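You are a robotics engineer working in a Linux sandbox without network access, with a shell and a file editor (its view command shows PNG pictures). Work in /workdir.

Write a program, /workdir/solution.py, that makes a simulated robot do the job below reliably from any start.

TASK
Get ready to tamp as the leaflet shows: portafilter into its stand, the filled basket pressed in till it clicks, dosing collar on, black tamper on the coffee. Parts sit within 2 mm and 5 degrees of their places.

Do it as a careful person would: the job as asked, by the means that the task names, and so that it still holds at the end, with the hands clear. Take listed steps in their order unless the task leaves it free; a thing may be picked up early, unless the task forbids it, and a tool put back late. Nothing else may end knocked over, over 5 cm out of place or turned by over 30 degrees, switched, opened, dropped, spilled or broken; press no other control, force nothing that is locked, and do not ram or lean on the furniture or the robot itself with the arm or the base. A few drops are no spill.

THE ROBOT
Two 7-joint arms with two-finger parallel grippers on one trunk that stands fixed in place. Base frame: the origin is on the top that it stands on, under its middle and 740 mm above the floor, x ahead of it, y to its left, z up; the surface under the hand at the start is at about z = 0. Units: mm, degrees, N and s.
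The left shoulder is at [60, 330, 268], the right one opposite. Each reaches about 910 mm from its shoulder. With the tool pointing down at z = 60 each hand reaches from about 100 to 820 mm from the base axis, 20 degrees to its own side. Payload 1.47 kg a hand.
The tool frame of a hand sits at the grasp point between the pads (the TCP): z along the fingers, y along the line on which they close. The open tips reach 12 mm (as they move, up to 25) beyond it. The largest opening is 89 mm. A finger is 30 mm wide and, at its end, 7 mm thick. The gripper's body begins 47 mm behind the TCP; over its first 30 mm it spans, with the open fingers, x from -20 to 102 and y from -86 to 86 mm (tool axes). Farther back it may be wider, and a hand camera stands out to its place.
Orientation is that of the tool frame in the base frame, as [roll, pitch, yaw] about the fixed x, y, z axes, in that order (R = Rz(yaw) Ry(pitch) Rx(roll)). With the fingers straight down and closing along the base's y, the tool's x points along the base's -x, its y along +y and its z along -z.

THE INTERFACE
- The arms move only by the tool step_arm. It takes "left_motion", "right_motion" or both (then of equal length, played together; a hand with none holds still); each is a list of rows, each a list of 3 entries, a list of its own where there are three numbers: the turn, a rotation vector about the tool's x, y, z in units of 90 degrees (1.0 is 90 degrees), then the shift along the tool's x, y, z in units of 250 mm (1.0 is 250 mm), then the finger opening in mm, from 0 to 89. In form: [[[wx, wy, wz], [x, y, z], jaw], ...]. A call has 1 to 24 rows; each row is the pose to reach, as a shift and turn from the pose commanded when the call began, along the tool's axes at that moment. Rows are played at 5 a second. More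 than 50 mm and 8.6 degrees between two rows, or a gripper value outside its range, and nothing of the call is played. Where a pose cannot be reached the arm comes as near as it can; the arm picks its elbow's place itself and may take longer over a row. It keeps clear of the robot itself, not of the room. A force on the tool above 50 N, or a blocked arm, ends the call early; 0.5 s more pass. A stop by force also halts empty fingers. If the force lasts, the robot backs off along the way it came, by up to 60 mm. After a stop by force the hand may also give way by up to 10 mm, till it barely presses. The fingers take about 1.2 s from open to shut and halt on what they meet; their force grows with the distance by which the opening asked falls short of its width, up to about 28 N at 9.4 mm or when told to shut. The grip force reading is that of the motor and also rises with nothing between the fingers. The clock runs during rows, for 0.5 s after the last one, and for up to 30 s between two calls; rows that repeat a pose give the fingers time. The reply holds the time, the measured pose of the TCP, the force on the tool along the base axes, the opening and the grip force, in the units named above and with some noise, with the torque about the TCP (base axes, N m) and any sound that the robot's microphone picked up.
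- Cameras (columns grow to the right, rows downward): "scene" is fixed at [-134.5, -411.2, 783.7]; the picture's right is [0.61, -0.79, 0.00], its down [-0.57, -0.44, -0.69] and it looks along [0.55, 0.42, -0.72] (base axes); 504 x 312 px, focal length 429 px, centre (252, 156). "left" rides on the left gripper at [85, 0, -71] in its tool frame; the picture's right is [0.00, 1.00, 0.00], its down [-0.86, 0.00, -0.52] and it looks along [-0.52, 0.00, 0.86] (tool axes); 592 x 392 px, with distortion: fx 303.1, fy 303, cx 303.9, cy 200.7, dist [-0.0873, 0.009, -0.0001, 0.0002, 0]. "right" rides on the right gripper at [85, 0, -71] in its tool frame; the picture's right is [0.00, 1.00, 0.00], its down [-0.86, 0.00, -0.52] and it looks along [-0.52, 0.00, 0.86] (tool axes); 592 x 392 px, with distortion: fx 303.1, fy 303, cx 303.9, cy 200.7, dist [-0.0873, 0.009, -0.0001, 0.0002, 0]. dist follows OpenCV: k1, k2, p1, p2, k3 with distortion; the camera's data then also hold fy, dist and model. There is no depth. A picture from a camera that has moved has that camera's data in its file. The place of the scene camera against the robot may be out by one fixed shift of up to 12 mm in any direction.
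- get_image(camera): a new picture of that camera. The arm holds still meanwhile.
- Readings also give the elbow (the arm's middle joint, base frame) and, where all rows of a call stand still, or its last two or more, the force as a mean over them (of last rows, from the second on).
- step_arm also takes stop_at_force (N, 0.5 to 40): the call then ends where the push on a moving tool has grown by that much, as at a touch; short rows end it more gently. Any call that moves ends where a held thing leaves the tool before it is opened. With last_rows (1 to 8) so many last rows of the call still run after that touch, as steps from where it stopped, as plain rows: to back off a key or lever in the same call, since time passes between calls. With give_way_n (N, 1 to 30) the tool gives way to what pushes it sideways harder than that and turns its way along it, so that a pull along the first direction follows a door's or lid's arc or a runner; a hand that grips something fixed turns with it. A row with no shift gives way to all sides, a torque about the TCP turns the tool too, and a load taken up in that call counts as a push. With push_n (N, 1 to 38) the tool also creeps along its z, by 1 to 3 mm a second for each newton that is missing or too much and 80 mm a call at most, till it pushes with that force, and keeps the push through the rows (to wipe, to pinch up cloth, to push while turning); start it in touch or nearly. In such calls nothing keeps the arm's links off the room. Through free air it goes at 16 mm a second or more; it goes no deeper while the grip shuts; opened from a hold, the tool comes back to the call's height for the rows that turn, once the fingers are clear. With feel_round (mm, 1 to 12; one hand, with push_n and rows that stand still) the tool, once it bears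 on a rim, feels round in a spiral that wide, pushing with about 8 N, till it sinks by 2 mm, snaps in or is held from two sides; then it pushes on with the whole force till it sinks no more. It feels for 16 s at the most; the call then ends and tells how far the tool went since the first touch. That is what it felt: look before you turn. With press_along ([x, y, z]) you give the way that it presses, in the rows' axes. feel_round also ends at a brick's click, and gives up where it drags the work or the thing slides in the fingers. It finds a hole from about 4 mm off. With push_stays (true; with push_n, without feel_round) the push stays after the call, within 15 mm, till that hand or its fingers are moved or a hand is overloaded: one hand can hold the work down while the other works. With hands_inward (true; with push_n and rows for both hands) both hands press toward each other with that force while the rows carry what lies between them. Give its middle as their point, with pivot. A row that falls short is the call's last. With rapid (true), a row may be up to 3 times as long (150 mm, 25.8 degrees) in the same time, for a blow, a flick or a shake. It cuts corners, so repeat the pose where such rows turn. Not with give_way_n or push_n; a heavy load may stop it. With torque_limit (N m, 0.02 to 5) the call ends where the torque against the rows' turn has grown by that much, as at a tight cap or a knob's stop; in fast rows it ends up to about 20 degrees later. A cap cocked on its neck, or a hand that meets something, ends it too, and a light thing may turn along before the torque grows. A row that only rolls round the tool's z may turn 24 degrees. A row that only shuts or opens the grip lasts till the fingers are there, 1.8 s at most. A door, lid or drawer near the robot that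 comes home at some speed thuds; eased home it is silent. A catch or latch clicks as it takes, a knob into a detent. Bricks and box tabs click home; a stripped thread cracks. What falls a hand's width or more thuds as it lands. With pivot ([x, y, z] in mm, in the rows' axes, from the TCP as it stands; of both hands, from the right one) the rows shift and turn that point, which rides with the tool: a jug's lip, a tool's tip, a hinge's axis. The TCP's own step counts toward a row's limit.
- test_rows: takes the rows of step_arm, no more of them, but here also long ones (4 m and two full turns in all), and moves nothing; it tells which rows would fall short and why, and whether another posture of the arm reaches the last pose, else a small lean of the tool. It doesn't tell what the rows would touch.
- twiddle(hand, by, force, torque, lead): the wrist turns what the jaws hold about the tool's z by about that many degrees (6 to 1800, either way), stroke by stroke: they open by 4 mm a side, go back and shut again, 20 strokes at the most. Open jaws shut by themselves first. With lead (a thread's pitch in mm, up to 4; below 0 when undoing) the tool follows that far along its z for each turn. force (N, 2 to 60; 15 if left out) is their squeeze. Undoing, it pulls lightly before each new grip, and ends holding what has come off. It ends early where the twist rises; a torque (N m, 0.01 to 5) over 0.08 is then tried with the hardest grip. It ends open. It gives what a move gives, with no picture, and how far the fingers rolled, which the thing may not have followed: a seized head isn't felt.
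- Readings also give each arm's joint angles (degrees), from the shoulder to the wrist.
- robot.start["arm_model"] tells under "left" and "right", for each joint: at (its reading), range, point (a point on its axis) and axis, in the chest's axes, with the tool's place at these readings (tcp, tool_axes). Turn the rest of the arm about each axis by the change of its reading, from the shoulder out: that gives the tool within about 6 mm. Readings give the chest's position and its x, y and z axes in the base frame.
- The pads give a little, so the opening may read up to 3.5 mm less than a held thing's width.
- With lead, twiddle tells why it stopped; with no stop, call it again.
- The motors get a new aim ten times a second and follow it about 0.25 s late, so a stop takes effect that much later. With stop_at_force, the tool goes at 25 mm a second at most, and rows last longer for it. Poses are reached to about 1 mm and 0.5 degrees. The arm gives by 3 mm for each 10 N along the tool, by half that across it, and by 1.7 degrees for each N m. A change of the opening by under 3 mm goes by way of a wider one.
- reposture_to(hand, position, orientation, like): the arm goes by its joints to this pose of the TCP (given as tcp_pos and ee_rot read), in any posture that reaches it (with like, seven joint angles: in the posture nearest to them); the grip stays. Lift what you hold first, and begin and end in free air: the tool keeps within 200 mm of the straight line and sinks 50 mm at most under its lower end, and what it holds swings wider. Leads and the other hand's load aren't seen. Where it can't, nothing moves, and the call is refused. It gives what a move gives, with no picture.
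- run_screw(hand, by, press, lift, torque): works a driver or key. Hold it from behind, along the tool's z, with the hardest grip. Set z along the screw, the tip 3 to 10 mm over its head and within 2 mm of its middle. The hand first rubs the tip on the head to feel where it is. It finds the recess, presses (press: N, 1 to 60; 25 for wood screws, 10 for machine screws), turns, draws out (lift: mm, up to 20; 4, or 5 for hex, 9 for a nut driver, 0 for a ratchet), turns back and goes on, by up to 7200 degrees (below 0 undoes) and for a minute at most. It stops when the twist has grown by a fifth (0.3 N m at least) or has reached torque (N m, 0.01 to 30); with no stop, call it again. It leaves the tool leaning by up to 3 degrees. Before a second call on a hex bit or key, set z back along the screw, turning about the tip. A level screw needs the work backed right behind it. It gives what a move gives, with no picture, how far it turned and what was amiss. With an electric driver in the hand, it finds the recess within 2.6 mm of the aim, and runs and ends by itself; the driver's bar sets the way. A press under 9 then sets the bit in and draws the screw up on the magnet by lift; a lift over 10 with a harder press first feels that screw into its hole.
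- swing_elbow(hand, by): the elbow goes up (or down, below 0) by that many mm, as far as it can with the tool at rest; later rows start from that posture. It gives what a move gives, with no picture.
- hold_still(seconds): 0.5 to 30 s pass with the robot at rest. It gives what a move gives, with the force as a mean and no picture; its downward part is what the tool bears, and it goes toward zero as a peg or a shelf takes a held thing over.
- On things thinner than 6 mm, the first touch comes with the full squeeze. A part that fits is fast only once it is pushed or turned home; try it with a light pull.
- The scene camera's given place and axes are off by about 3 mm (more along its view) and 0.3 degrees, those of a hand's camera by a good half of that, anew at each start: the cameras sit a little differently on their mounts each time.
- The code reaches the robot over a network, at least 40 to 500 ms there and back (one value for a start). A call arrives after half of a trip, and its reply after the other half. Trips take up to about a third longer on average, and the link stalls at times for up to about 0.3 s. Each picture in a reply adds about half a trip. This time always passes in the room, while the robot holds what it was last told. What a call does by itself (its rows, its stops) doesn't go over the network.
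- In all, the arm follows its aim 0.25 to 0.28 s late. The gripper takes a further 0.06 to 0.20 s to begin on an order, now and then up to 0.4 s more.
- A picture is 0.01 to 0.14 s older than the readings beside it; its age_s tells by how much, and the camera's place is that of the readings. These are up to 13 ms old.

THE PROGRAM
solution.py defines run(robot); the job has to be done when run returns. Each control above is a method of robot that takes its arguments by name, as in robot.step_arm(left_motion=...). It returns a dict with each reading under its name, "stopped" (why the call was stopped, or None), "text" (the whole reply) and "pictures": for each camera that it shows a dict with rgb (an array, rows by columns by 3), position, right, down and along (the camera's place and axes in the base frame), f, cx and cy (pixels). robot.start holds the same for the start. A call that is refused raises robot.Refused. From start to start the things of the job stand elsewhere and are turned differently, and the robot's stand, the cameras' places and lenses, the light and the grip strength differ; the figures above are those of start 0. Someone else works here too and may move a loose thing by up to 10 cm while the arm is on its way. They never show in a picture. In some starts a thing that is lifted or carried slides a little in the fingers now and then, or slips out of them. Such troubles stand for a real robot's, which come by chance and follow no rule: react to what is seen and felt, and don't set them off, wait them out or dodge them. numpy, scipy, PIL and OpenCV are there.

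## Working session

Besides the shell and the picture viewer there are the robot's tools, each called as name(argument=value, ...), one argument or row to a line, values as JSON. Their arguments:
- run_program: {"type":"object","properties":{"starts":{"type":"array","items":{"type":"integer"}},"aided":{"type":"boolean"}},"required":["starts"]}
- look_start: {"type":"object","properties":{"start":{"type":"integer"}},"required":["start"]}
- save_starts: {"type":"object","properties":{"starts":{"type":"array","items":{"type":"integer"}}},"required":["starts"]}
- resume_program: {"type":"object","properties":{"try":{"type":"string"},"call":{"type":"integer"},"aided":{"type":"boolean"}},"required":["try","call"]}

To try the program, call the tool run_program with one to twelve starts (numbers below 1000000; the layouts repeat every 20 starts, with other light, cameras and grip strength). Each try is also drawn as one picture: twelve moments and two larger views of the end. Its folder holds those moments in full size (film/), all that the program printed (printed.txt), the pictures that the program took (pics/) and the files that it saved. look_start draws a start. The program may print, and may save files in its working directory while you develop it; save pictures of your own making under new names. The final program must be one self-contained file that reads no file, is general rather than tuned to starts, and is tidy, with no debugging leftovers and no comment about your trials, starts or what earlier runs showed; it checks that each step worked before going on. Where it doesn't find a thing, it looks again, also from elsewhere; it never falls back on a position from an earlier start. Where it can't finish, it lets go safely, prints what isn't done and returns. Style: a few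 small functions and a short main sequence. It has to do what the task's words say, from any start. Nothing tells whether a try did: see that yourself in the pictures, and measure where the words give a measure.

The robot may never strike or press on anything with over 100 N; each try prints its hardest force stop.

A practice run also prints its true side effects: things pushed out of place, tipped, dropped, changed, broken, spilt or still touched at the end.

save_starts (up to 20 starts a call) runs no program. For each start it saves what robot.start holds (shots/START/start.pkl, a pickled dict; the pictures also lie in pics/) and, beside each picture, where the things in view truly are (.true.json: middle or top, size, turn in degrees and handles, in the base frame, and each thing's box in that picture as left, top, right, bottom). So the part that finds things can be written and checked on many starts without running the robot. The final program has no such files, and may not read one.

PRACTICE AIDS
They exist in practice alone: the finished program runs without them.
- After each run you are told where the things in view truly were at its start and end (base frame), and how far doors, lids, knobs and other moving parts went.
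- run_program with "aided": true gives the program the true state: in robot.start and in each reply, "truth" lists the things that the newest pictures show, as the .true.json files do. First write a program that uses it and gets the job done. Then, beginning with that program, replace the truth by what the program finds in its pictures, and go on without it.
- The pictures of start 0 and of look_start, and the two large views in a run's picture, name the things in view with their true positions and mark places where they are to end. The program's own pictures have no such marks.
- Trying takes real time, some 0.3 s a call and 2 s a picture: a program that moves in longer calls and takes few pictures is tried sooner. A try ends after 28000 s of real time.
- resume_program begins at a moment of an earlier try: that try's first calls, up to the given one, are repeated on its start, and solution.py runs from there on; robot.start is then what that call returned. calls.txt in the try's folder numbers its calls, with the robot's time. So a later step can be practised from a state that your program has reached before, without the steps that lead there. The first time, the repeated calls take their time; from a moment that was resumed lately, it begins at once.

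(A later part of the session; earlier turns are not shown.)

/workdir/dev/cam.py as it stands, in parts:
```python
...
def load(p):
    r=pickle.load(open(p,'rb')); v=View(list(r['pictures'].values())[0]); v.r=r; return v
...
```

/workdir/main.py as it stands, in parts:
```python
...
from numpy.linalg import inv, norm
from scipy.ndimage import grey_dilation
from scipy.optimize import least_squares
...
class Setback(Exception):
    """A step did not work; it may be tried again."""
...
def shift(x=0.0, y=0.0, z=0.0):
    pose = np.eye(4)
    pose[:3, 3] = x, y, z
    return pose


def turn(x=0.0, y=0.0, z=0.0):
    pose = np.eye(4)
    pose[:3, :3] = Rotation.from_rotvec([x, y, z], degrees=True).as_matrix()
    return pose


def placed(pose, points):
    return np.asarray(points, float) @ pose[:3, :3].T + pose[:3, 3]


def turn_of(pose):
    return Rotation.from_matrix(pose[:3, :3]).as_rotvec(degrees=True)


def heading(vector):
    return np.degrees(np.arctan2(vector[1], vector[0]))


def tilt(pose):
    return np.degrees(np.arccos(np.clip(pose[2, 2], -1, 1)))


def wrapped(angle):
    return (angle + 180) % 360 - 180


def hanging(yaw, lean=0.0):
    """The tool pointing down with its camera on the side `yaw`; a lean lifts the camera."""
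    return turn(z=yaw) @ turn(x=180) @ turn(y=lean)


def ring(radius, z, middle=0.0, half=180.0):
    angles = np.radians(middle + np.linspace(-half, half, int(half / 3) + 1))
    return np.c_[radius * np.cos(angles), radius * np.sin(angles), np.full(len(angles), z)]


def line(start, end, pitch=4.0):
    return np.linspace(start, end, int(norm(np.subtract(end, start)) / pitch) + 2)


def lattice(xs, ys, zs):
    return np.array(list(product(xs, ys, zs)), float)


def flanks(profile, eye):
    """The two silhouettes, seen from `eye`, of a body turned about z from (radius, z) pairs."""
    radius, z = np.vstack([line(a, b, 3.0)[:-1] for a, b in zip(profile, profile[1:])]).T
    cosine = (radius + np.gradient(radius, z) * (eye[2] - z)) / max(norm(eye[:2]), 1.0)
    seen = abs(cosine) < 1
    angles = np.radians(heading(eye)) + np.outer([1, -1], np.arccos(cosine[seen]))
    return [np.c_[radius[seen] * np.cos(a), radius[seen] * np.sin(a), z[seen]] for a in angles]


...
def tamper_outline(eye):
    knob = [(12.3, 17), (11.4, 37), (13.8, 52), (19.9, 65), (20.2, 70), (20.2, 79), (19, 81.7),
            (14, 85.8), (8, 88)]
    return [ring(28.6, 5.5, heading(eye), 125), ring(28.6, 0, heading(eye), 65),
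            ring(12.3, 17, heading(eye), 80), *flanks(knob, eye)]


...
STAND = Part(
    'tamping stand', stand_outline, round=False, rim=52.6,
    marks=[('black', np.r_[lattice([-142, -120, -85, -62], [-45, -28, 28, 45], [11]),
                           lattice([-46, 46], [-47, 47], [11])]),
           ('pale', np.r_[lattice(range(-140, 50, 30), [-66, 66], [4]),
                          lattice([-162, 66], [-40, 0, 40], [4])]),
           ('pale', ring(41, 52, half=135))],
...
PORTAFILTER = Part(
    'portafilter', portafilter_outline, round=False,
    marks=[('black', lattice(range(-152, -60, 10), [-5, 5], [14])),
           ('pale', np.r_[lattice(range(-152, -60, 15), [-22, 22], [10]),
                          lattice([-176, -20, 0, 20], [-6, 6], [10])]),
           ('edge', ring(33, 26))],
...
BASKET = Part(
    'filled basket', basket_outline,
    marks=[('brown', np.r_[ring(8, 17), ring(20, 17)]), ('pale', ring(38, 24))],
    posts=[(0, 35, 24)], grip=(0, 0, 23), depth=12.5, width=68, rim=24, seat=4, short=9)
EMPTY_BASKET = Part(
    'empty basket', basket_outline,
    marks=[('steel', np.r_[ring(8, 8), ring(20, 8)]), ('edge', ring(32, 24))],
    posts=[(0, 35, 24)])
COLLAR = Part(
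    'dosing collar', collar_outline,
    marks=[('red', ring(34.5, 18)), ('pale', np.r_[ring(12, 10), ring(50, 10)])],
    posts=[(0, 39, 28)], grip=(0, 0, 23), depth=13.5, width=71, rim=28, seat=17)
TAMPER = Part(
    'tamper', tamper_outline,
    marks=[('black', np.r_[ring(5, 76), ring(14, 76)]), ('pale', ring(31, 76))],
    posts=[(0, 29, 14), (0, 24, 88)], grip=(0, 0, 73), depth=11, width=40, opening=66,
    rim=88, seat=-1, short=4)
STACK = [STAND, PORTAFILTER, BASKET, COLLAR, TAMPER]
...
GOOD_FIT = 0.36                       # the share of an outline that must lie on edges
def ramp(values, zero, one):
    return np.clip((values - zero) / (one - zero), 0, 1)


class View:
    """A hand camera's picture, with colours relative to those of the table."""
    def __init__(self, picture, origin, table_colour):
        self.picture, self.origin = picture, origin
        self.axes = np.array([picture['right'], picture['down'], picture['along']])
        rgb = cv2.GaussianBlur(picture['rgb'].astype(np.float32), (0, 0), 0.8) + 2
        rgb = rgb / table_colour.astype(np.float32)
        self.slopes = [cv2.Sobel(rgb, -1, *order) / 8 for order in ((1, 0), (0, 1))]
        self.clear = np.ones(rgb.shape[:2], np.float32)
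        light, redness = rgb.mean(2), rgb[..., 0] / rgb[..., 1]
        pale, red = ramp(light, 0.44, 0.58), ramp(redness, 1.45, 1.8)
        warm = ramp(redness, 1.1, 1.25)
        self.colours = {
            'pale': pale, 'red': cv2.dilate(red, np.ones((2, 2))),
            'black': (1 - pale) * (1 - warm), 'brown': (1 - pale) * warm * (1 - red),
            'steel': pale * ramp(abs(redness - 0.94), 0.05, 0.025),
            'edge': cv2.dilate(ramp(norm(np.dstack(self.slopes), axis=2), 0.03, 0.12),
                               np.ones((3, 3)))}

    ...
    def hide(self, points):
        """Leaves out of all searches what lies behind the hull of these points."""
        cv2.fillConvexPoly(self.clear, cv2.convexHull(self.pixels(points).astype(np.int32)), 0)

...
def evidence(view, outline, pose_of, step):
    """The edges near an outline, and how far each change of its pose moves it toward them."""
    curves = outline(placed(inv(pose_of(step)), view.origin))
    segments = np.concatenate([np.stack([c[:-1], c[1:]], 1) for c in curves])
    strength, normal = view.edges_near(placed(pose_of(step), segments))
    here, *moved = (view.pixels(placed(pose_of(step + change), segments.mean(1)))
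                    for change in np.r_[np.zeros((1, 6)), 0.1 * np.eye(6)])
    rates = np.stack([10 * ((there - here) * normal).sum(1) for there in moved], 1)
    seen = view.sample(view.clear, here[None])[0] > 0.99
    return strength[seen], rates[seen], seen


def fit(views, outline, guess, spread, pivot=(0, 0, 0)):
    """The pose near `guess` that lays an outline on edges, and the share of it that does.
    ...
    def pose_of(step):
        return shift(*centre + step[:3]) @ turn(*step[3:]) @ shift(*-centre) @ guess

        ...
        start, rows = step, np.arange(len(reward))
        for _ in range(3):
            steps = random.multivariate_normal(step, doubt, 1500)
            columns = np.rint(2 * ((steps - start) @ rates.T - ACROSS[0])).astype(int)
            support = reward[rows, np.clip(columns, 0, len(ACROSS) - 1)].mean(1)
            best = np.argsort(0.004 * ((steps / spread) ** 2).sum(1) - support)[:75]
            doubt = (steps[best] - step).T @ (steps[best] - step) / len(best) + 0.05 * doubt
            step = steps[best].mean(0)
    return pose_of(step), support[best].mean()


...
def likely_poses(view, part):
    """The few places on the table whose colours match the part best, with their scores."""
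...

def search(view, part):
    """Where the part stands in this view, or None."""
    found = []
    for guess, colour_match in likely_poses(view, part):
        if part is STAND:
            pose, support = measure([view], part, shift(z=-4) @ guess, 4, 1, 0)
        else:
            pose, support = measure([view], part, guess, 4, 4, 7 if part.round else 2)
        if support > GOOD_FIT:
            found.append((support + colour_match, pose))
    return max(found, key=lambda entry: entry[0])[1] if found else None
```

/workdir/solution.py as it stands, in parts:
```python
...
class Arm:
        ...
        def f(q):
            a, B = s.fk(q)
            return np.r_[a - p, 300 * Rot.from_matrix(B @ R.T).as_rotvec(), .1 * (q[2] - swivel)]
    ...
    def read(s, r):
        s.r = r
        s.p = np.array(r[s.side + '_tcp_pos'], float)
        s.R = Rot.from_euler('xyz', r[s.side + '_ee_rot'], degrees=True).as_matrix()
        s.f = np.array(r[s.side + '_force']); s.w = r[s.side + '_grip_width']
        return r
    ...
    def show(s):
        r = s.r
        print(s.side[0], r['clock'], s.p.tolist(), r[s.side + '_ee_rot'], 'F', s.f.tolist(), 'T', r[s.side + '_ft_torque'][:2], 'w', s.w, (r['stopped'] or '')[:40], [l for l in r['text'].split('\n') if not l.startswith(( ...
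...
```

```bash
cd /workdir; python3 - <<'E'
s=open('main.py').read()
s=s.replace('''    return [ring(28.6, 5.5, heading(eye), 125), ring(28.6, 0, heading(eye), 65),
            ring(12.3, 17, heading(eye), 80), *flanks(knob, eye)]
''','''    curves = [ring(28.6, 5.5, heading(eye), 130), ring(28.6, 0, heading(eye), 60),
              ring(12.3, 17, heading(eye), 80), *flanks(knob, eye)]
    for points in curves:
        sight = points - eye
        from_knob = norm(np.cross(sight, eye - [0, 0, 73]), axis=1) / norm(sight, axis=1)
        points[(from_knob < 20) & (points[:, 2] < 60)] = np.nan
    return curves
''')
s=s.replace('''    segments = np.concatenate([np.stack([c[:-1], c[1:]], 1) for c in curves])
''','''    segments = np.concatenate([np.stack([c[:-1], c[1:]], 1) for c in curves])
    segments = segments[np.isfinite(segments).all((1, 2))]
''')
s=s.replace('''    radius, z = np.vstack([line(a, b, 3.0)[:-1] for a, b in zip(profile, profile[1:])]).T
    cosine = (radius + np.gradient(radius, z) * (eye[2] - z)) / max(norm(eye[:2]), 1.0)
    seen = abs(cosine) < 1
    angles = np.radians(heading(eye)) + np.outer([1, -1], np.arccos(cosine[seen]))
    return [np.c_[radius[seen] * np.cos(a), radius[seen] * np.sin(a), z[seen]] for a in angles]
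''','''    radius, z = np.array(profile, float).T
    shape = PchipInterpolator(z, radius)
    z = np.linspace(z[0], z[-1], 600)
    cosine = (shape(z) + shape(z, 1) * (eye[2] - z)) / max(norm(eye[:2]), 1.0)
    angle = np.arccos(np.where(abs(cosine) < 1, cosine, np.nan))
    side = np.c_[shape(z) * np.cos(angle), shape(z) * np.sin(angle), z]
    length = np.nancumsum(norm(np.diff(side, axis=0), axis=1))
    keep = (np.diff(length // 2, prepend=-1) > 0) | np.isnan(angle[1:])
    return [placed(turn(z=heading(eye)), side[1:][keep] * [1, sign, 1]) for sign in (1, -1)]
''')
s=s.replace("from scipy.ndimage","from scipy.interpolate import PchipInterpolator\nfrom scipy.ndimage")
s=s.replace("""    marks=[('black', np.r_[ring(5, 76), ring(14, 76)]), ('pale', ring(31, 76))],""","""    marks=[('black', np.r_[ring(6, 76), ring(15, 76)]), ('pale', ring(28, 76)),
           ('ground', ring(48, 4))],""")
s=s.replace("""           ('pale', np.r_[lattice(range(-152, -60, 15), [-22, 22], [10]),
                          lattice([-176, -20, 0, 20], [-6, 6], [10])]),""","""           ('ground', np.r_[lattice(range(-152, -60, 15), [-22, 22], [10]),
                            lattice([-176, -12, 0, 12], [-6, 6], [10])]),""")
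s=s.replace("""           ('pale', np.r_[lattice(range(-140, 50, 30), [-66, 66], [4]),
                          lattice([-162, 66], [-40, 0, 40], [4])]),""","""           ('ground', np.r_[lattice(range(-140, 50, 30), [-68, 68], [4]),
                            lattice([-164, 68], [-40, 0, 40], [4])]),""")
s=s.replace("""('pale', np.r_[ring(12, 10), ring(50, 10)])""","""('ground', np.r_[ring(12, 10), ring(50, 10)])""")
s=s.replace("""('steel', np.r_[ring(8, 8), ring(20, 8)]), ('edge', ring(32, 24))],""","""('grey', np.r_[ring(8, 8), ring(20, 8)]), ('edge', ring(32, 24)),
           ('ground', ring(48, 10))],""")
s=s.replace("""        warm = ramp(redness, 1.1, 1.25)
""","""        warm, grey = ramp(redness, 1.1, 1.25), ramp(abs(redness - 0.945), 0.04, 0.02)
""").replace("""            'steel': pale * ramp(abs(redness - 0.94), 0.05, 0.025),
""","""            'grey': pale * grey, 'ground': pale * (1 - grey) * (1 - warm),
""")
s+='''

# ---------------------------------------------------------------- the arms

SHOULDER = np.array([60.0, 330.0])
OPEN = 89.0


def tip_reach(opening):
    """How far the fingertips reach beyond the TCP."""
    return np.interp(opening, [0, 20, 35, 58, 68, 89], [24.4, 25.4, 24.7, 21.7, 19.4, 12.4])


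def finger_hulls(opening):
    """Point sets in the tool frame whose hulls cover the fingers and their links."""
    inner, tip = opening / 2, tip_reach(opening)
    finger = np.r_[lattice([-16, 16], [inner - 1, inner + 9], [tip]),
                   lattice([-16, 18], [inner - 1, inner + 20], [tip - 36])]
    links = np.r_[lattice([-18, 20], [inner - 1, inner + 30], [tip - 32]),
                  lattice([-20, 26], [inner - 1, 105], [-50])]
    return [hull * [1, sign, 1] for hull in (finger, links) for sign in (1, -1)]


def open_finger_outline(_eye):
    edges = [([15, 47.5, 10.6], [15, 51, 10.6]), ([11, 44.4, 10.6], [-11, 44.4, 10.6]),
             ([-14.2, 44.4, 8], [-14.2, 44.4, -18]), ([15, 52.1, 9], [15, 52.1, 0])]
    return [line(a, b, 1.0) * [1, sign, 1] for a, b in edges for sign in (1, -1)]


class Arm:
    """One arm with its hand and camera; `load` and `in_hand` tell what it holds, and how."""

    def __init__(self, robot, side):
        self.robot, self.side, self.sign = robot, side, 1 if side == 'left' else -1
        self.model = {k: np.array(v, float) for k, v in robot.start['arm_model'][side].items()}
        self.chest = shift(*robot.start['chest position'])
        self.mount, self.table_colour = np.array([85.0, 0.0, -71.0]), None
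        self.jaw, self.load, self.in_hand, self.heard = OPEN, None, None, ''
        self.note(robot.start)

    def note(self, reply):
        self.pose = shift(*reply[f'{self.side}_tcp_pos'])
        self.pose[:3, :3] = Rotation.from_euler(
            'xyz', reply[f'{self.side}_ee_rot'], degrees=True).as_matrix()
        self.width = reply[f'{self.side}_grip_width']
        self.heard += ''.join(reply.get('text', '').partition('heard:')[2].splitlines()[:1])
        return reply

    def tool_at(self, joints):
        model, pose = self.model, self.chest
        turns = Rotation.from_rotvec(model['axis'] * (joints - model['at'])[:, None], True)
        for rotation, point in zip(turns.as_matrix(), model['point']):
            pose = pose @ np.r_[np.c_[rotation, point - rotation @ point], [[0, 0, 0, 1]]]
        return pose @ np.r_[np.c_[model['tool_axes'].T, model['tcp']], [[0, 0, 0, 1]]]

    def bearing(self, pose):
        """Direction and distance of the wrist from the shoulder, and the last joint's angle."""
        wrist = placed(pose, [0, 0, -258])[:2] - SHOULDER * [1, self.sign]
        return heading(wrist), norm(wrist), self.sign * wrapped(heading(pose[:, 0]) - heading(wrist))

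    def posture(self, pose, swivel):
        """Joint angles for a pose with the elbow swung by about `swivel`, or None."""
        def miss(joints):
            error = inv(pose) @ self.tool_at(joints)
            return np.r_[error[:3, 3], 5 * turn_of(error), 0.1 * (joints[2] - swivel)]

        direction, _, roll = self.bearing(pose)
        low, high = self.model['range'].T + [[8], [-8]]
        guess = np.clip([-self.sign * direction, -10, swivel, 120, 0, 60, roll], low + 1, high - 1)
        best = least_squares(miss, guess, bounds=(low, high), max_nfev=40)
        return best.x.tolist() if norm(best.fun[:6]) < 2 else None

    def travel(self, pose):
        """Goes by the joints, through free air."""
        angles = Rotation.from_matrix(pose[:3, :3]).as_euler('xyz', degrees=True).tolist()
        for joints in filter(None, (self.posture(pose, swivel) for swivel in (0, -30, 30, -60, 60))):
            try:
                return self.note(self.robot.reposture_to(
                    hand=self.side, position=pose[:3, 3].tolist(), orientation=angles, like=joints))
            except self.robot.Refused:
                continue
        raise Setback(f'the {self.side} arm cannot get there')

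    def rows(self, pose):
        change = inv(self.pose) @ pose
        way, angle = change[:3, 3], turn_of(change)
        count = int(min(24, 1 + max(norm(way) / 15, norm(angle) / 4)))
        return {f'{self.side}_motion': [[(share * angle / 90).tolist(), (share * way / 250).tolist(),
                                         self.jaw] for share in np.arange(1, count + 1) / count]}

    def reaches(self, pose):
        return 'every row is in reach' in self.robot.test_rows(**self.rows(pose))['text']

    def glide(self, pose, touch=None):
        """Goes in a straight line; with `touch` (N), returns whether something stopped it."""
        guard = {'stop_at_force': touch} if touch else {}
        for _ in range(3):
            stopped = self.note(self.robot.step_arm(**self.rows(pose), **guard))['stopped']
            if not stopped or 'force' in stopped:
                break
        self.note(self.robot.hold_still(seconds=0.5))
        return bool(stopped)

    def rise(self, height):
        self.glide(shift(z=height) @ self.pose)

    def set_jaw(self, opening):
        self.jaw = float(opening)
        self.glide(self.pose)

    def picture(self):
        self.note(self.robot.hold_still(seconds=0.5))
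        return self.robot.get_image(camera=self.side)['pictures'][self.side]

    def look(self):
        view = View(self.picture(), placed(self.pose, self.mount), self.table_colour)
        for hull in finger_hulls(self.width):
            view.hide(placed(self.pose, hull))
        return view

    def calibrate(self):
        """Takes the table's colour, and the camera's place from where the open fingers show."""
        picture = self.picture()
        self.table_colour = np.median(picture['rgb'][:220, 100:500].reshape(-1, 3), axis=0)
        view = View(picture, placed(self.pose, self.mount), self.table_colour)
        fingers, support = fit([view], open_finger_outline, self.pose, [2, 2, 2, 0, 0, 0])
        if support > GOOD_FIT:
            self.mount = self.mount - (inv(self.pose) @ fingers)[:3, 3]

    def go_to_post(self, x, y, z, yaw, lean):
        """Goes to a pose that is given for the left arm and mirrored for the right one."""
        self.travel(shift(x, self.sign * y, z) @ hanging(self.sign * yaw, lean))

    def park(self):
        self.go_to_post(330, 480, 340, 90, 15)


# ---------------------------------------------------------------- finding and choosing

LOOKOUTS = [(310, 230, 380, 90, 15), (260, 130, 350, 60, 15), (390, 300, 350, 120, 15),
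            (300, 380, 380, 90, 28)]
FIXED_POSTS = [(60, 330, 50, 300), (60, -330, 50, 300), (60, 330, 66, 14), (60, -330, 66, 14),
               (0, 0, 55, 300), (0, 0, 5000, 8)]


def survey(arms, scene, part, first=0):
    """Looks over the table till the part is found, and notes all that is still loose."""
    loose = [EMPTY_BASKET, STAND, *STACK[STACK.index(part):]]
    for lookout in LOOKOUTS[first:] + LOOKOUTS[:first]:
        views = []
        for arm in arms:
            arm.go_to_post(*lookout)
            views.append(arm.look())
            arm.park()
        found = {each: pose for each in loose if (pose := search(views, each)) is not None}
        if STAND in found and STAND in scene:
            moved = found[STAND] @ inv(scene[STAND])
            for each in STACK[1:STACK.index(part)]:
                scene[each] = moved @ scene[each]
        scene.update(found)
        if part in found and STAND in scene:
            return
    raise Setback(f'the {part.name} or the stand is nowhere to be seen')


def hand_points(opening):
    inner, tip = opening / 2, tip_reach(opening)
    finger = np.r_[lattice([-15, 0, 15], [inner + 7], [tip, tip - 18]),
                   lattice([-18, 18], [inner + 24], [tip - 36]),
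                   lattice([-20, 20], [inner + 42], [-47])]
    camera = lattice([40, 70, 102], [-48, -24, 0, 24, 48], [-47, -77])
    return np.r_[finger, finger * [1, -1, 1], camera]


def awkwardness(arm, tool, part, scene):
    """The cost of a tool pose: nearness to things, a cramped arm and a lean all count."""
    posts = np.array(FIXED_POSTS + [
        (*placed(pose, [x, 0, top])[:2], radius, pose[2, 3] + top)
        for other, pose in scene.items() if other is not part for x, radius, top in other.posts])
    points = placed(tool, hand_points(part.opening))
    gaps = np.maximum(norm(points[:, None, :2] - posts[:, :2], axis=2) - posts[:, 2],
                      points[:, None, 2] - posts[:, 3]).min(0)
    leaflet = (max(440, tool[0, 3] + 25) + 0.5 * points[:, 2] - points[:, 0]).min()
    _, distance, roll = arm.bearing(tool)
    return ((np.maximum(14 - np.append(gaps, leaflet), 0) ** 2).sum()
            + max(230 - distance, 0) ** 2 + 3 * max(abs(roll) - 130, 0)
            + 3 * tilt(tool @ turn(x=180)) + 0.1 * norm(turn_of(inv(arm.pose) @ tool)))


def choose_grasp(arm, part, scene, failed):
    """The handiest tool pose on the part, in the part's frame; unlike those that failed."""
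    yaws, rolls = (range(0, 360, 15), [0]) if part.round else ([0], range(-18, 19, 6))

    def cost(grasp):
        tool = scene[part] @ grasp
        alike = sum(max(0, 30 - norm(turn_of(inv(other) @ tool))) for other in failed)
        return awkwardness(arm, tool, part, scene) + 10 * alike

    return min((shift(*part.grip) @ hanging(yaw, lean) @ turn(x=roll) @ shift(z=-part.depth)
                for yaw, lean, roll in product(yaws, range(-28, 17, 4), rolls)), key=cost)


def apart(pose, other):
    """The distance between two poses of a part, and the angle."""
    change = inv(pose) @ other
    return norm(change[:3, 3]), norm(turn_of(change))


# ---------------------------------------------------------------- picking up

def hover_over(arm, part, scene, failed):
    """Brings the hand over the part, wherever it now is; returns the grasp and the view."""
    for _ in range(6):
        grasp = choose_grasp(arm, part, scene, failed)
        expected = scene[part]
        try:
            arm.travel(shift(z=125) @ expected @ grasp)
        except Setback:
            failed.append(expected @ grasp)
            continue
        view = arm.look()
        pose, support = measure([view], part, expected, 4, 4, 7 if part.round else 3)
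        scene[part] = pose if support > GOOD_FIT else search([view], part)
        if scene[part] is None:
            scene[part] = expected
            raise Setback(f'the {part.name} is no longer where it was')
        distance, angle = apart(expected, scene[part])
        if distance < 15 and angle < 6:
            if arm.reaches(scene[part] @ grasp):
                return grasp, view
            failed.append(scene[part] @ grasp)
    raise Setback(f'no way to get at the {part.name}')


def check_hold(arm):
    """Measures how the load lies in the hand now; returns the view, with the load hidden."""
    part = arm.load
    if arm.width < part.width - 12:
        arm.load = None
        raise Setback(f'the {part.name} is not in the hand')
    view = arm.look()
    pose, support = measure([view], part, arm.pose @ arm.in_hand, 2.5, 3, 4)
    if support < GOOD_FIT:
        raise Setback(f'cannot see how the {part.name} lies in the hand')
    arm.in_hand = inv(arm.pose) @ pose
    for x, radius, top in part.posts:
        view.hide(placed(pose @ shift(x), np.r_[ring(radius, 0), ring(radius, top)]))
    return view


def pick(arm, part, scene, failed):
    arm.set_jaw(OPEN)
    grasp, far_view = hover_over(arm, part, scene, failed)
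    arm.jaw = part.opening
    if arm.glide(scene[part] @ grasp @ shift(z=-38), touch=5):
        failed.append(scene[part] @ grasp)
        raise Setback(f'something is in the way over the {part.name}')
    near_view = arm.look()
    if measure([near_view], part, scene[part], 2, 2, 2)[1] < GOOD_FIT:
        raise Setback(f'the {part.name} is no longer where it was')
    scene[part], _ = measure([far_view, near_view], part, scene[part], 2, 2, 3)
    tool = scene[part] @ grasp
    if arm.glide(tool, touch=4):
        if apart(arm.pose, tool)[0] > 6:
            failed.append(tool)
            raise Setback(f'the fingers met something beside the {part.name}')
        arm.rise(3)
    arm.set_jaw(0)
    arm.load, arm.in_hand = part, inv(arm.pose) @ scene[part]
    check_hold(arm)
    arm.rise(15)
    check_hold(arm)
    arm.rise(125 - (arm.pose @ arm.in_hand)[2, 3])


# ---------------------------------------------------------------- setting down

def seat_of(part, scene):
    below = scene[STACK[STACK.index(part) - 1]]
    return shift(*below[:3, 3] + [0, 0, part.seat]) @ turn(z=heading(below[:, 0]))


def aim(arm, part, scene):
    """Looks at the seat past the held part; returns the pose that the part is to get."""
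    below, seat = STACK[STACK.index(part) - 1], seat_of(part, scene)
    spin = min((turn(z=yaw) for yaw in (range(0, 360, 15) if part.round else [0])),
               key=lambda spin: awkwardness(arm, seat @ spin @ inv(arm.in_hand), part,
                                            {k: v for k, v in scene.items() if k not in STACK}))
    tool = seat @ spin @ inv(arm.in_hand)
    side = np.sign(tool[1, 1]) * -arm.sign
    sight = [55, 0, arm.in_hand[2, 3] + 68] if part.round else [20, 160 * side, 165]
    arm.travel(shift(*placed(scene[below], [0, 0, below.rim]) - placed(tool, sight)) @ tool)
    pose, support = measure([check_hold(arm)], below, scene[below], 4, 1, 0)
    if support < GOOD_FIT:
        raise Setback('the stand is no longer where it was')
    scene[below] = pose
    return seat_of(part, scene) @ spin


def lower(arm, part, seat):
    """Lowers the held part into its seat, by touch."""
    below = STACK[STACK.index(part) - 1]
    entry = shift(z=below.rim - part.seat + 8) @ seat
    arm.glide(shift(z=25) @ entry @ inv(arm.in_hand), touch=6)
    for _ in range(3):
        arm.glide(entry @ inv(arm.in_hand), touch=6)
        check_hold(arm)
        distance, angle = apart(arm.pose @ arm.in_hand, entry)
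        if distance < 1 and angle < 1.5:
            break
    touched = arm.glide(shift(z=-5) @ seat @ inv(arm.in_hand), touch=6)
    height = (arm.pose @ arm.in_hand)[2, 3] - seat[2, 3]
    if not touched or height > part.short:
        raise Setback(f'the {part.name} did not go home ({height:.1f} mm)')


def let_go(arm):
    arm.set_jaw(min(OPEN, arm.width + 22))
    arm.load = None
    arm.glide(arm.pose @ shift(z=-45))


def inspect(arm, part, scene, seat, allowed=3.0):
    """Checks that the part, let go, sits in its seat."""
    pose, support = measure([arm.look()], part, seat, 2.5, 3, 3)
    if support < GOOD_FIT or apart(pose, seat)[0] > allowed or tilt(pose) > 5:
        raise Setback(f'the {part.name} does not sit right')
    scene[part] = shift(*pose[:2, 3], seat[2, 3]) @ turn(z=heading(pose[:, 0]))


def press_till_click(arm, scene):
    """Presses on the basket's rim with both fingertips."""
    opening = 57
    on_rim = (shift(*placed(scene[BASKET], [0, 0, BASKET.rim + tip_reach(opening)]))
              @ hanging(heading(arm.pose[:, 0])))
    arm.jaw = opening
    for force in (4, 8, 14):
        if arm.heard:
            break
        arm.glide(shift(z=15) @ on_rim)
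        arm.glide(shift(z=-6) @ on_rim, touch=force)
    arm.glide(shift(z=30) @ on_rim)
    arm.set_jaw(OPEN)
    if not arm.heard:
        raise Setback('the basket did not click')


def put(arm, part, scene):
    seat = aim(arm, part, scene)
    arm.heard = ''
    lower(arm, part, seat)
    let_go(arm)
    if part is BASKET:
        inspect(arm, part, scene, seat, allowed=6)
        press_till_click(arm, scene)
    inspect(arm, part, scene, seat)


# ---------------------------------------------------------------- the job

def withdraw(arm):
    arm.rise(max(0.0, 230 - arm.pose[2, 3]))
    arm.park()


def install(arms, part, scene):
    failed = []
    for attempt in range(5):
        arm = next((each for each in arms if each.load), None)
        try:
            survey(arms, scene, part, attempt % len(LOOKOUTS))
            if arm is None:
                arm = arms[0] if scene[part][1, 3] > 0 else arms[1]
                pick(arm, part, scene, failed)
            put(arm, part, scene)
            return True
        except Setback as setback:
            print(f'{part.name}: {setback}')
        finally:
            if arm:
                withdraw(arm)
    return False


def run(robot):
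    arms, scene = [Arm(robot, 'left'), Arm(robot, 'right')], {}
    for arm in arms:
        arm.park()
        arm.calibrate()
    for step, part in enumerate(STACK[1:], 1):
        if not install(arms, part, scene):
            print('Not done:', ', '.join(each.name for each in STACK[step:]))
            return
    print('Ready to tamp.')
'''
s=s.replace('''def search(view, part):
    """Where the part stands in this view, or None."""
    found = []
    for guess, colour_match in likely_poses(view, part):
        if part is STAND:
            pose, support = measure([view], part, shift(z=-4) @ guess, 4, 1, 0)
        else:
            pose, support = measure([view], part, guess, 4, 4, 7 if part.round else 2)
        if support > GOOD_FIT:
            found.append((support + colour_match, pose))
''','''def search(views, part):
    """Where the part stands in the view that shows it best, or None."""
    found = []
    for view in views:
        for guess, colour_match in likely_poses(view, part):
            if part is STAND:
                pose, support = measure([view], part, shift(z=-4) @ guess, 4, 1, 0)
            else:
                pose, support = measure([view], part, guess, 4, 3, 6 if part.round else 2)
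            if support > GOOD_FIT:
                found.append((support + colour_match, pose))
''')
open('main.py','w').write(s)
E
cat > dev/hooks.py <<'E'


# ======== development harness ========
import pickle as _pk, time as _time, traceback as _tb, sys as _sys
_LOG = open('log.txt', 'w'); _REC = []; _ST = dict(truth=[], n=0, pics=0)
np.set_printoptions(precision=1, suppress=True, linewidth=200)
_NAMES = {'tamping stand': (STAND, 47.7, 28), 'bottomless portafilter': (PORTAFILTER, 65, 13), 'filled coffee basket': (BASKET, 0, 12), 'empty filter basket': (EMPTY_BASKET, 0, 12), 'dosing collar': (COLLAR, 0, 14), 'black tamper': (TAMPER, 0, 44)}
def _log(*a): print(*a, file=_LOG, flush=True)
def _err(part, pose, truth):
    for t in truth:
        if t['name'] in _NAMES and _NAMES[t['name']][0] is part:
            _, off, h = _NAMES[t['name']]
            return np.r_[placed(pose, [-off, 0, h]) - t['centre'], 0 if part.round else wrapped(heading(pose[:, 0]) - t['yaw'] - 90), tilt(pose) - t['tilt']]
class _Robot:
    def __init__(s, r):
        s._r, s._t = r, _time.time() + 1500; s.start, s.Refused = r.start, r.Refused
    def __getattr__(s, name):
        def call(**kw):
            _ST['n'] += 1
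            if _ST['n'] > 900 or _time.time() > s._t: raise SystemExit('GUARD')
            who = [f.name for f in _tb.extract_stack()[:-1] if f.filename == __file__ and f.name not in ('run', '_run', 'install', '<module>')][-4:]
            try: r = getattr(s._r, name)(**kw)
            except s.Refused as e:
                _log(_ST['n'], name, 'REFUSED', str(e)[:150], np.round(kw.get('position', 0)), np.round(kw.get('like', 0))); raise
            if 'truth' in r and name == 'get_image': _ST['truth'] = r['truth']
            side = kw.get('hand') or ('left' if 'left_motion' in kw else 'right' if 'right_motion' in kw else None)
            extra = [l[:160] for l in r['text'].split('\n') if not l.startswith(('stopped in', 'left_', 'right_', 'chest', 'clock', 'truth', 'left joints', 'right joints'))]
            if name == 'test_rows': _log(_ST['n'], 'test_rows', r['text'][:200])
            elif side: _log(_ST['n'], r['clock'], '.'.join(who), side[0], r[side + '_tcp_pos'], r[side + '_ee_rot'], 'F', r[side + '_force'], 'w', r[side + '_grip_width'], 'J', np.round(r[side + '_joint angles']).astype(int).tolist() if name == 'reposture_to' else '', (r['stopped'] or '')[:70], extra or '')
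            elif name == 'hold_still' and extra: _log(_ST['n'], extra)
            return r
        return call
_look0, _measure0, _search0, _cal0 = Arm.look, measure, search, Arm.calibrate
def _look(self):
    v = _look0(self); v.id = len(_REC); v.truth = _ST['truth']
    _REC.append(dict(picture=v.picture, origin=v.origin, white=self.table_colour, pose=self.pose, width=self.width, side=self.side, truth=v.truth, clear=v.clear.astype(np.uint8), who=_sys._getframe(1).f_code.co_name, fits=[], call=_ST['n']))
    return v
def measure(views, part, guess, *a, **k):
    pose, sup = _measure0(views, part, guess, *a, **k); who = _sys._getframe(1).f_code.co_name
    if who not in ('search', '_search0'):
        v = views[-1]; _REC[v.id]['clear'] = v.clear.astype(np.uint8)
        _REC[v.id]['fits'].append(dict(part=part.name, guess=guess, pose=pose, sup=sup, who=who, args=a, views=[x.id for x in views]))
        _log('   FIT', who, [x.id for x in views], part.name, f'{sup:.2f}', pose[:3, 3], f'tilt {tilt(pose):.1f}', 'moved', np.round(apart(pose, guess), 1), 'ERR', _err(part, pose, v.truth))
    return pose, sup
def search(views, part):
    pose = _search0(views, part); truth = [t for v in views for t in v.truth]
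    _log('   SEARCH', [x.id for x in views], part.name, None if pose is None else (pose[:3, 3], 'ERR', _err(part, pose, truth)))
    return pose
def _cal(self):
    _cal0(self); _log('   CAL', self.side, self.mount, self.table_colour)
Arm.look, Arm.calibrate = _look, _cal
_run, _print = run, print
def print(*a, **k):
    _print(*a, **k)
    if 'file' not in k: _print('!!!', *a, file=_LOG, flush=True)
def run(robot):
    try: _run(_Robot(robot))
    finally: _pk.dump(_REC, open('rec.pkl', 'wb'))
E
cat > dev/build.sh <<'E'
#!/bin/sh
cd /workdir; cat main.py dev/hooks.py > solution.py; python3 -c "import solution" && rm -f log.txt
E
chmod +x dev/build.sh; dev/build.sh; python3 dev/t_search.py > /tmp/o.txt; sort -k3,3 -s /tmp/o.txt | grep -E "tamper|portaf" | cut -c1-130; python3 -c "
import pickle; d=pickle.load(open('/workdir/shots/0/start.pkl','rb')); print(list(d))"
```

```text
0 L1 portafil 0.87/0.48[ 2.3  0.8 -4.3  1.3  0.8] 0.74/0.25X 0.72/0.25[ -8.1  -0.2  -5.7 162.6   0.9]
1 L1 portafil 0.76/0.65[ 0.9  2.4  2.7 -2.9 -2.4] 0.73/0.18X 0.72/0.23X
2 L1 portafil 0.99/0.60[ 0.3  2.5 -3.6 -0.2  1.8] 0.78/0.28X 0.74/0.27X
3 L1 portafil 0.99/0.56[ 6.2  3.1 -3.8  0.3 -0.3] 0.73/0.23X 0.72/0.28X
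4 L1 portafil 0.96/0.49[-0.3  0.8 -3.7 -0.1  0.2] 0.71/0.25X 0.70/0.26X
5 L1 portafil 0.88/0.57[ 3.4 -1.8 -3.3 -0.5  0.3] 0.73/0.25X 0.69/0.24X
6 L1 portafil 0.99/0.70[ 0.5 -1.8 -0.9  0.8  4.5] 0.73/0.27X 0.70/0.28X
7 L1 portafil 0.88/0.44[ 0.7 -0.1 -3.5  2.7  2.5] 0.79/0.30X 0.74/0.19X
8 L1 portafil 0.92/0.55[-3.  -3.1 -2.6  1.4  0.3] 0.74/0.25X 0.72/0.18[  9.1  12.5  -5.  157.5   1. ]
9 L1 portafil 0.85/0.53[ 3.5 -3.2 -2.9  0.5  0.7] 0.75/0.19[  -7.6   -0.5   -5.7 -153.5    0.4] 0.73/0.27X
10 L1 portafil 0.89/0.56[ 1.2 -1.3 -3.6  0.8  0.8] 0.74/0.27X 0.71/0.22X
11 L1 portafil 0.93/0.41[ 0.8  0.6 -4.9  1.1  2. ] 0.74/0.15X 0.72/0.20X
12 L1 portafil 0.95/0.55[ 0.9 -1.4 -2.1  0.1  0.6] 0.71/0.26X 0.71/0.27X
13 L1 portafil 0.83/0.41[ 7.5 -0.6 -1.9 -3.2 -2.9] 0.73/0.22X 0.69/0.24X
14 L1 portafil 0.95/0.57[-4.3  2.  -2.8  0.9  1.1] 0.78/0.33X 0.75/0.29X
15 L1 portafil 0.87/0.53[ 0.8 -2.4 -3.2  0.4  3.1] 0.71/0.22X 0.71/0.16X
16 L1 portafil 0.83/0.47[ 3.   7.  -5.1 -0.9  0.8] 0.76/0.16X 0.75/0.32X
17 L1 portafil 0.96/0.60[-1.8 -1.4 -4.1  0.2  1.5] 0.75/0.26X 0.74/0.31X
18 L1 portafil 0.95/0.65[-0.6  0.5 -2.2 -0.3 -3. ] 0.73/0.31X 0.73/0.17X
19 L1 portafil 0.98/0.59[-0.9  0.3 -3.  -0.8 -2.8] 0.73/0.28X 0.72/0.24X
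0 R1 tamper 0.97/0.70[-0.5  2.6 -1.6  0.  -1.3] 0.75/0.26X 0.69/0.25X
1 R1 tamper 0.96/0.54[ 0.7 -1.  -4.3  0.   1. ] 0.80/0.33X 0.77/0.20X
2 R1 tamper 0.92/0.56[-0.1 -2.9  3.7  0.   3.1] 0.81/0.17X 0.76/0.32X
3 R1 tamper 0.98/0.53[ 3.3  0.8 -1.6  0.   3.3] 0.80/0.18X 0.78/0.39X
4 R1 tamper 0.98/0.51[ 1.5  0.7 -1.8  0.  -1.7] 0.77/0.20X 0.76/0.21X
5 R1 tamper 0.97/0.78[ 2.6 -0.6  2.9  0.   0.6] 0.82/0.18X 0.82/0.20X
6 R1 tamper 0.82/0.39[ -4.2 -10.6   5.1   0.    9.6] 0.81/0.18X 0.79/0.45X
7 R1 tamper 0.94/0.69[-0.9 -1.5 -3.7  0.   0.7] 0.77/0.20X 0.75/0.14X
8 R1 tamper 0.94/0.71[ 1.5 -0.7 -6.   0.   0.6] 0.79/0.04X 0.77/0.37X
9 R1 tamper 0.96/0.56[-0.4  1.9 -4.1  0.   1.1] 0.78/0.33X 0.77/0.04X
10 R1 tamper 1.00/0.65[-2.3  1.   4.2  0.   0.6] 0.86/0.21X 0.82/0.14X
11 R1 tamper 0.92/0.72[-2.1  1.   1.9  0.  -0.3] 0.82/0.21X 0.78/0.05X
12 R1 tamper 0.96/0.69[-1.1  0.2 -0.4  0.  -1.5] 0.82/0.62X 0.77/0.39X
13 R1 tamper 0.95/0.61[ 5.7  1.7 -5.2  0.   0.8] 0.81/0.49X 0.79/0.45X
14 R1 tamper 0.96/0.61[-0.2 -0.2 -4.1  0.   1.8] 0.76/0.08X 0.76/0.39X
15 R1 tamper 0.88/0.67[ 0.7 -1.9 -2.3  0.   2.1] 0.77/0.31X 0.75/0.16X
16 R1 tamper 0.96/0.52[ 0.4  0.8 -3.8  0.   2.4] 0.83/0.14X 0.80/0.35X
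17 R1 tamper 0.87/0.68[ 0.2 -2.8 -3.1  0.   1.7] 0.78/0.36X 0.77/0.02X
18 R1 tamper 0.91/0.65[ 1.9 -0.8 -1.6  0.   1.6] 0.83/0.19X 0.80/0.42X
19 R1 tamper 0.91/0.66[ 0.9 -3.6 -2.8  0.   1.4] 0.82/0.32X 0.81/0.10X
['stopped', 'text', 'clock', 'left_tcp_pos', 'left_ee_rot', 'left_force', 'left_ft_torque', 'left_grip_width', 'left_grip_force', 'left_joint angles', 'left_elbow', 'right_tcp_pos', 'right_ee_rot', 'right_force', 'right_ft_torque', 'right_grip_width', 'right_grip_force', 'right_joint angles', 'right_elbow', 'chest position', 'chest axes', 'pictures', 'arm_model']
```

```bash
cd /workdir; python3 - <<'E'
s=open('main.py').read()
s=s.replace("return pose_of(step), support[best].mean()","return pose_of(step), support[best].mean() * min(1.0, seen.mean() / 0.6)")
open('main.py','w').write(s)
E
dev/build.sh
```

```text
(no output)
```

run_program(
  starts=[0],
  aided=true,
)

```text
start 0: the program ran to its end; ended at 354 s after 224 calls; force stops 0; side effects: none; picture: runs/010_start0/film.png
truly, at the start (base frame, mm): tamping stand middle [353.0, 9.0, 28.0], turned -101.0 degrees; bottomless portafilter middle [325.0, 278.0, 21.0], turned -81.0 degrees; dosing collar middle [426.0, -137.0, 22.0], turned 150.0 degrees; black tamper middle [385.0, -313.0, 49.0], turned 158.0 degrees; filled coffee basket middle [260.0, -238.0, 20.0], turned -66.0 degrees; tamping fittings board middle [340.0, -190.0, 4.0], turned -90.0 degrees; empty filter basket middle [280.0, -138.0, 20.0], turned -90.0 degrees; tamping leaflet middle [598.0, 1.0, 133.0], turned -92.0 degrees; tamping parts board middle [340.0, 210.0, 4.0], turned -90.0 degrees
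truly, at the end (base frame, mm): tamping stand middle [353.0, 9.0, 28.0], turned -101.0 degrees; bottomless portafilter middle [336.0, 12.0, 53.0], turned -100.0 degrees; dosing collar middle [400.0, 0.0, 75.0], turned 154.0 degrees; black tamper middle [401.0, 0.0, 100.0], turned 177.0 degrees; filled coffee basket middle [400.0, 0.0, 56.0], turned -61.0 degrees; green t-shirt middle [252.0, 633.0, 44.0], its own corners (two of the hem, then the upper outer ends) [[244.0, 727.0, 4.0], [271.0, 623.0, 2.0], [123.0, 714.0, 12.0], [312.0, 702.0, 1.0]], the middle of its top edge [220.0, 523.0, 4.0], 12% lying open; tamping parts board middle [340.0, 210.0, 4.0], turned -90.0 degrees; tamping fittings board middle [340.0, -190.0, 4.0], turned -90.0 degrees
Ready to tamp.
```

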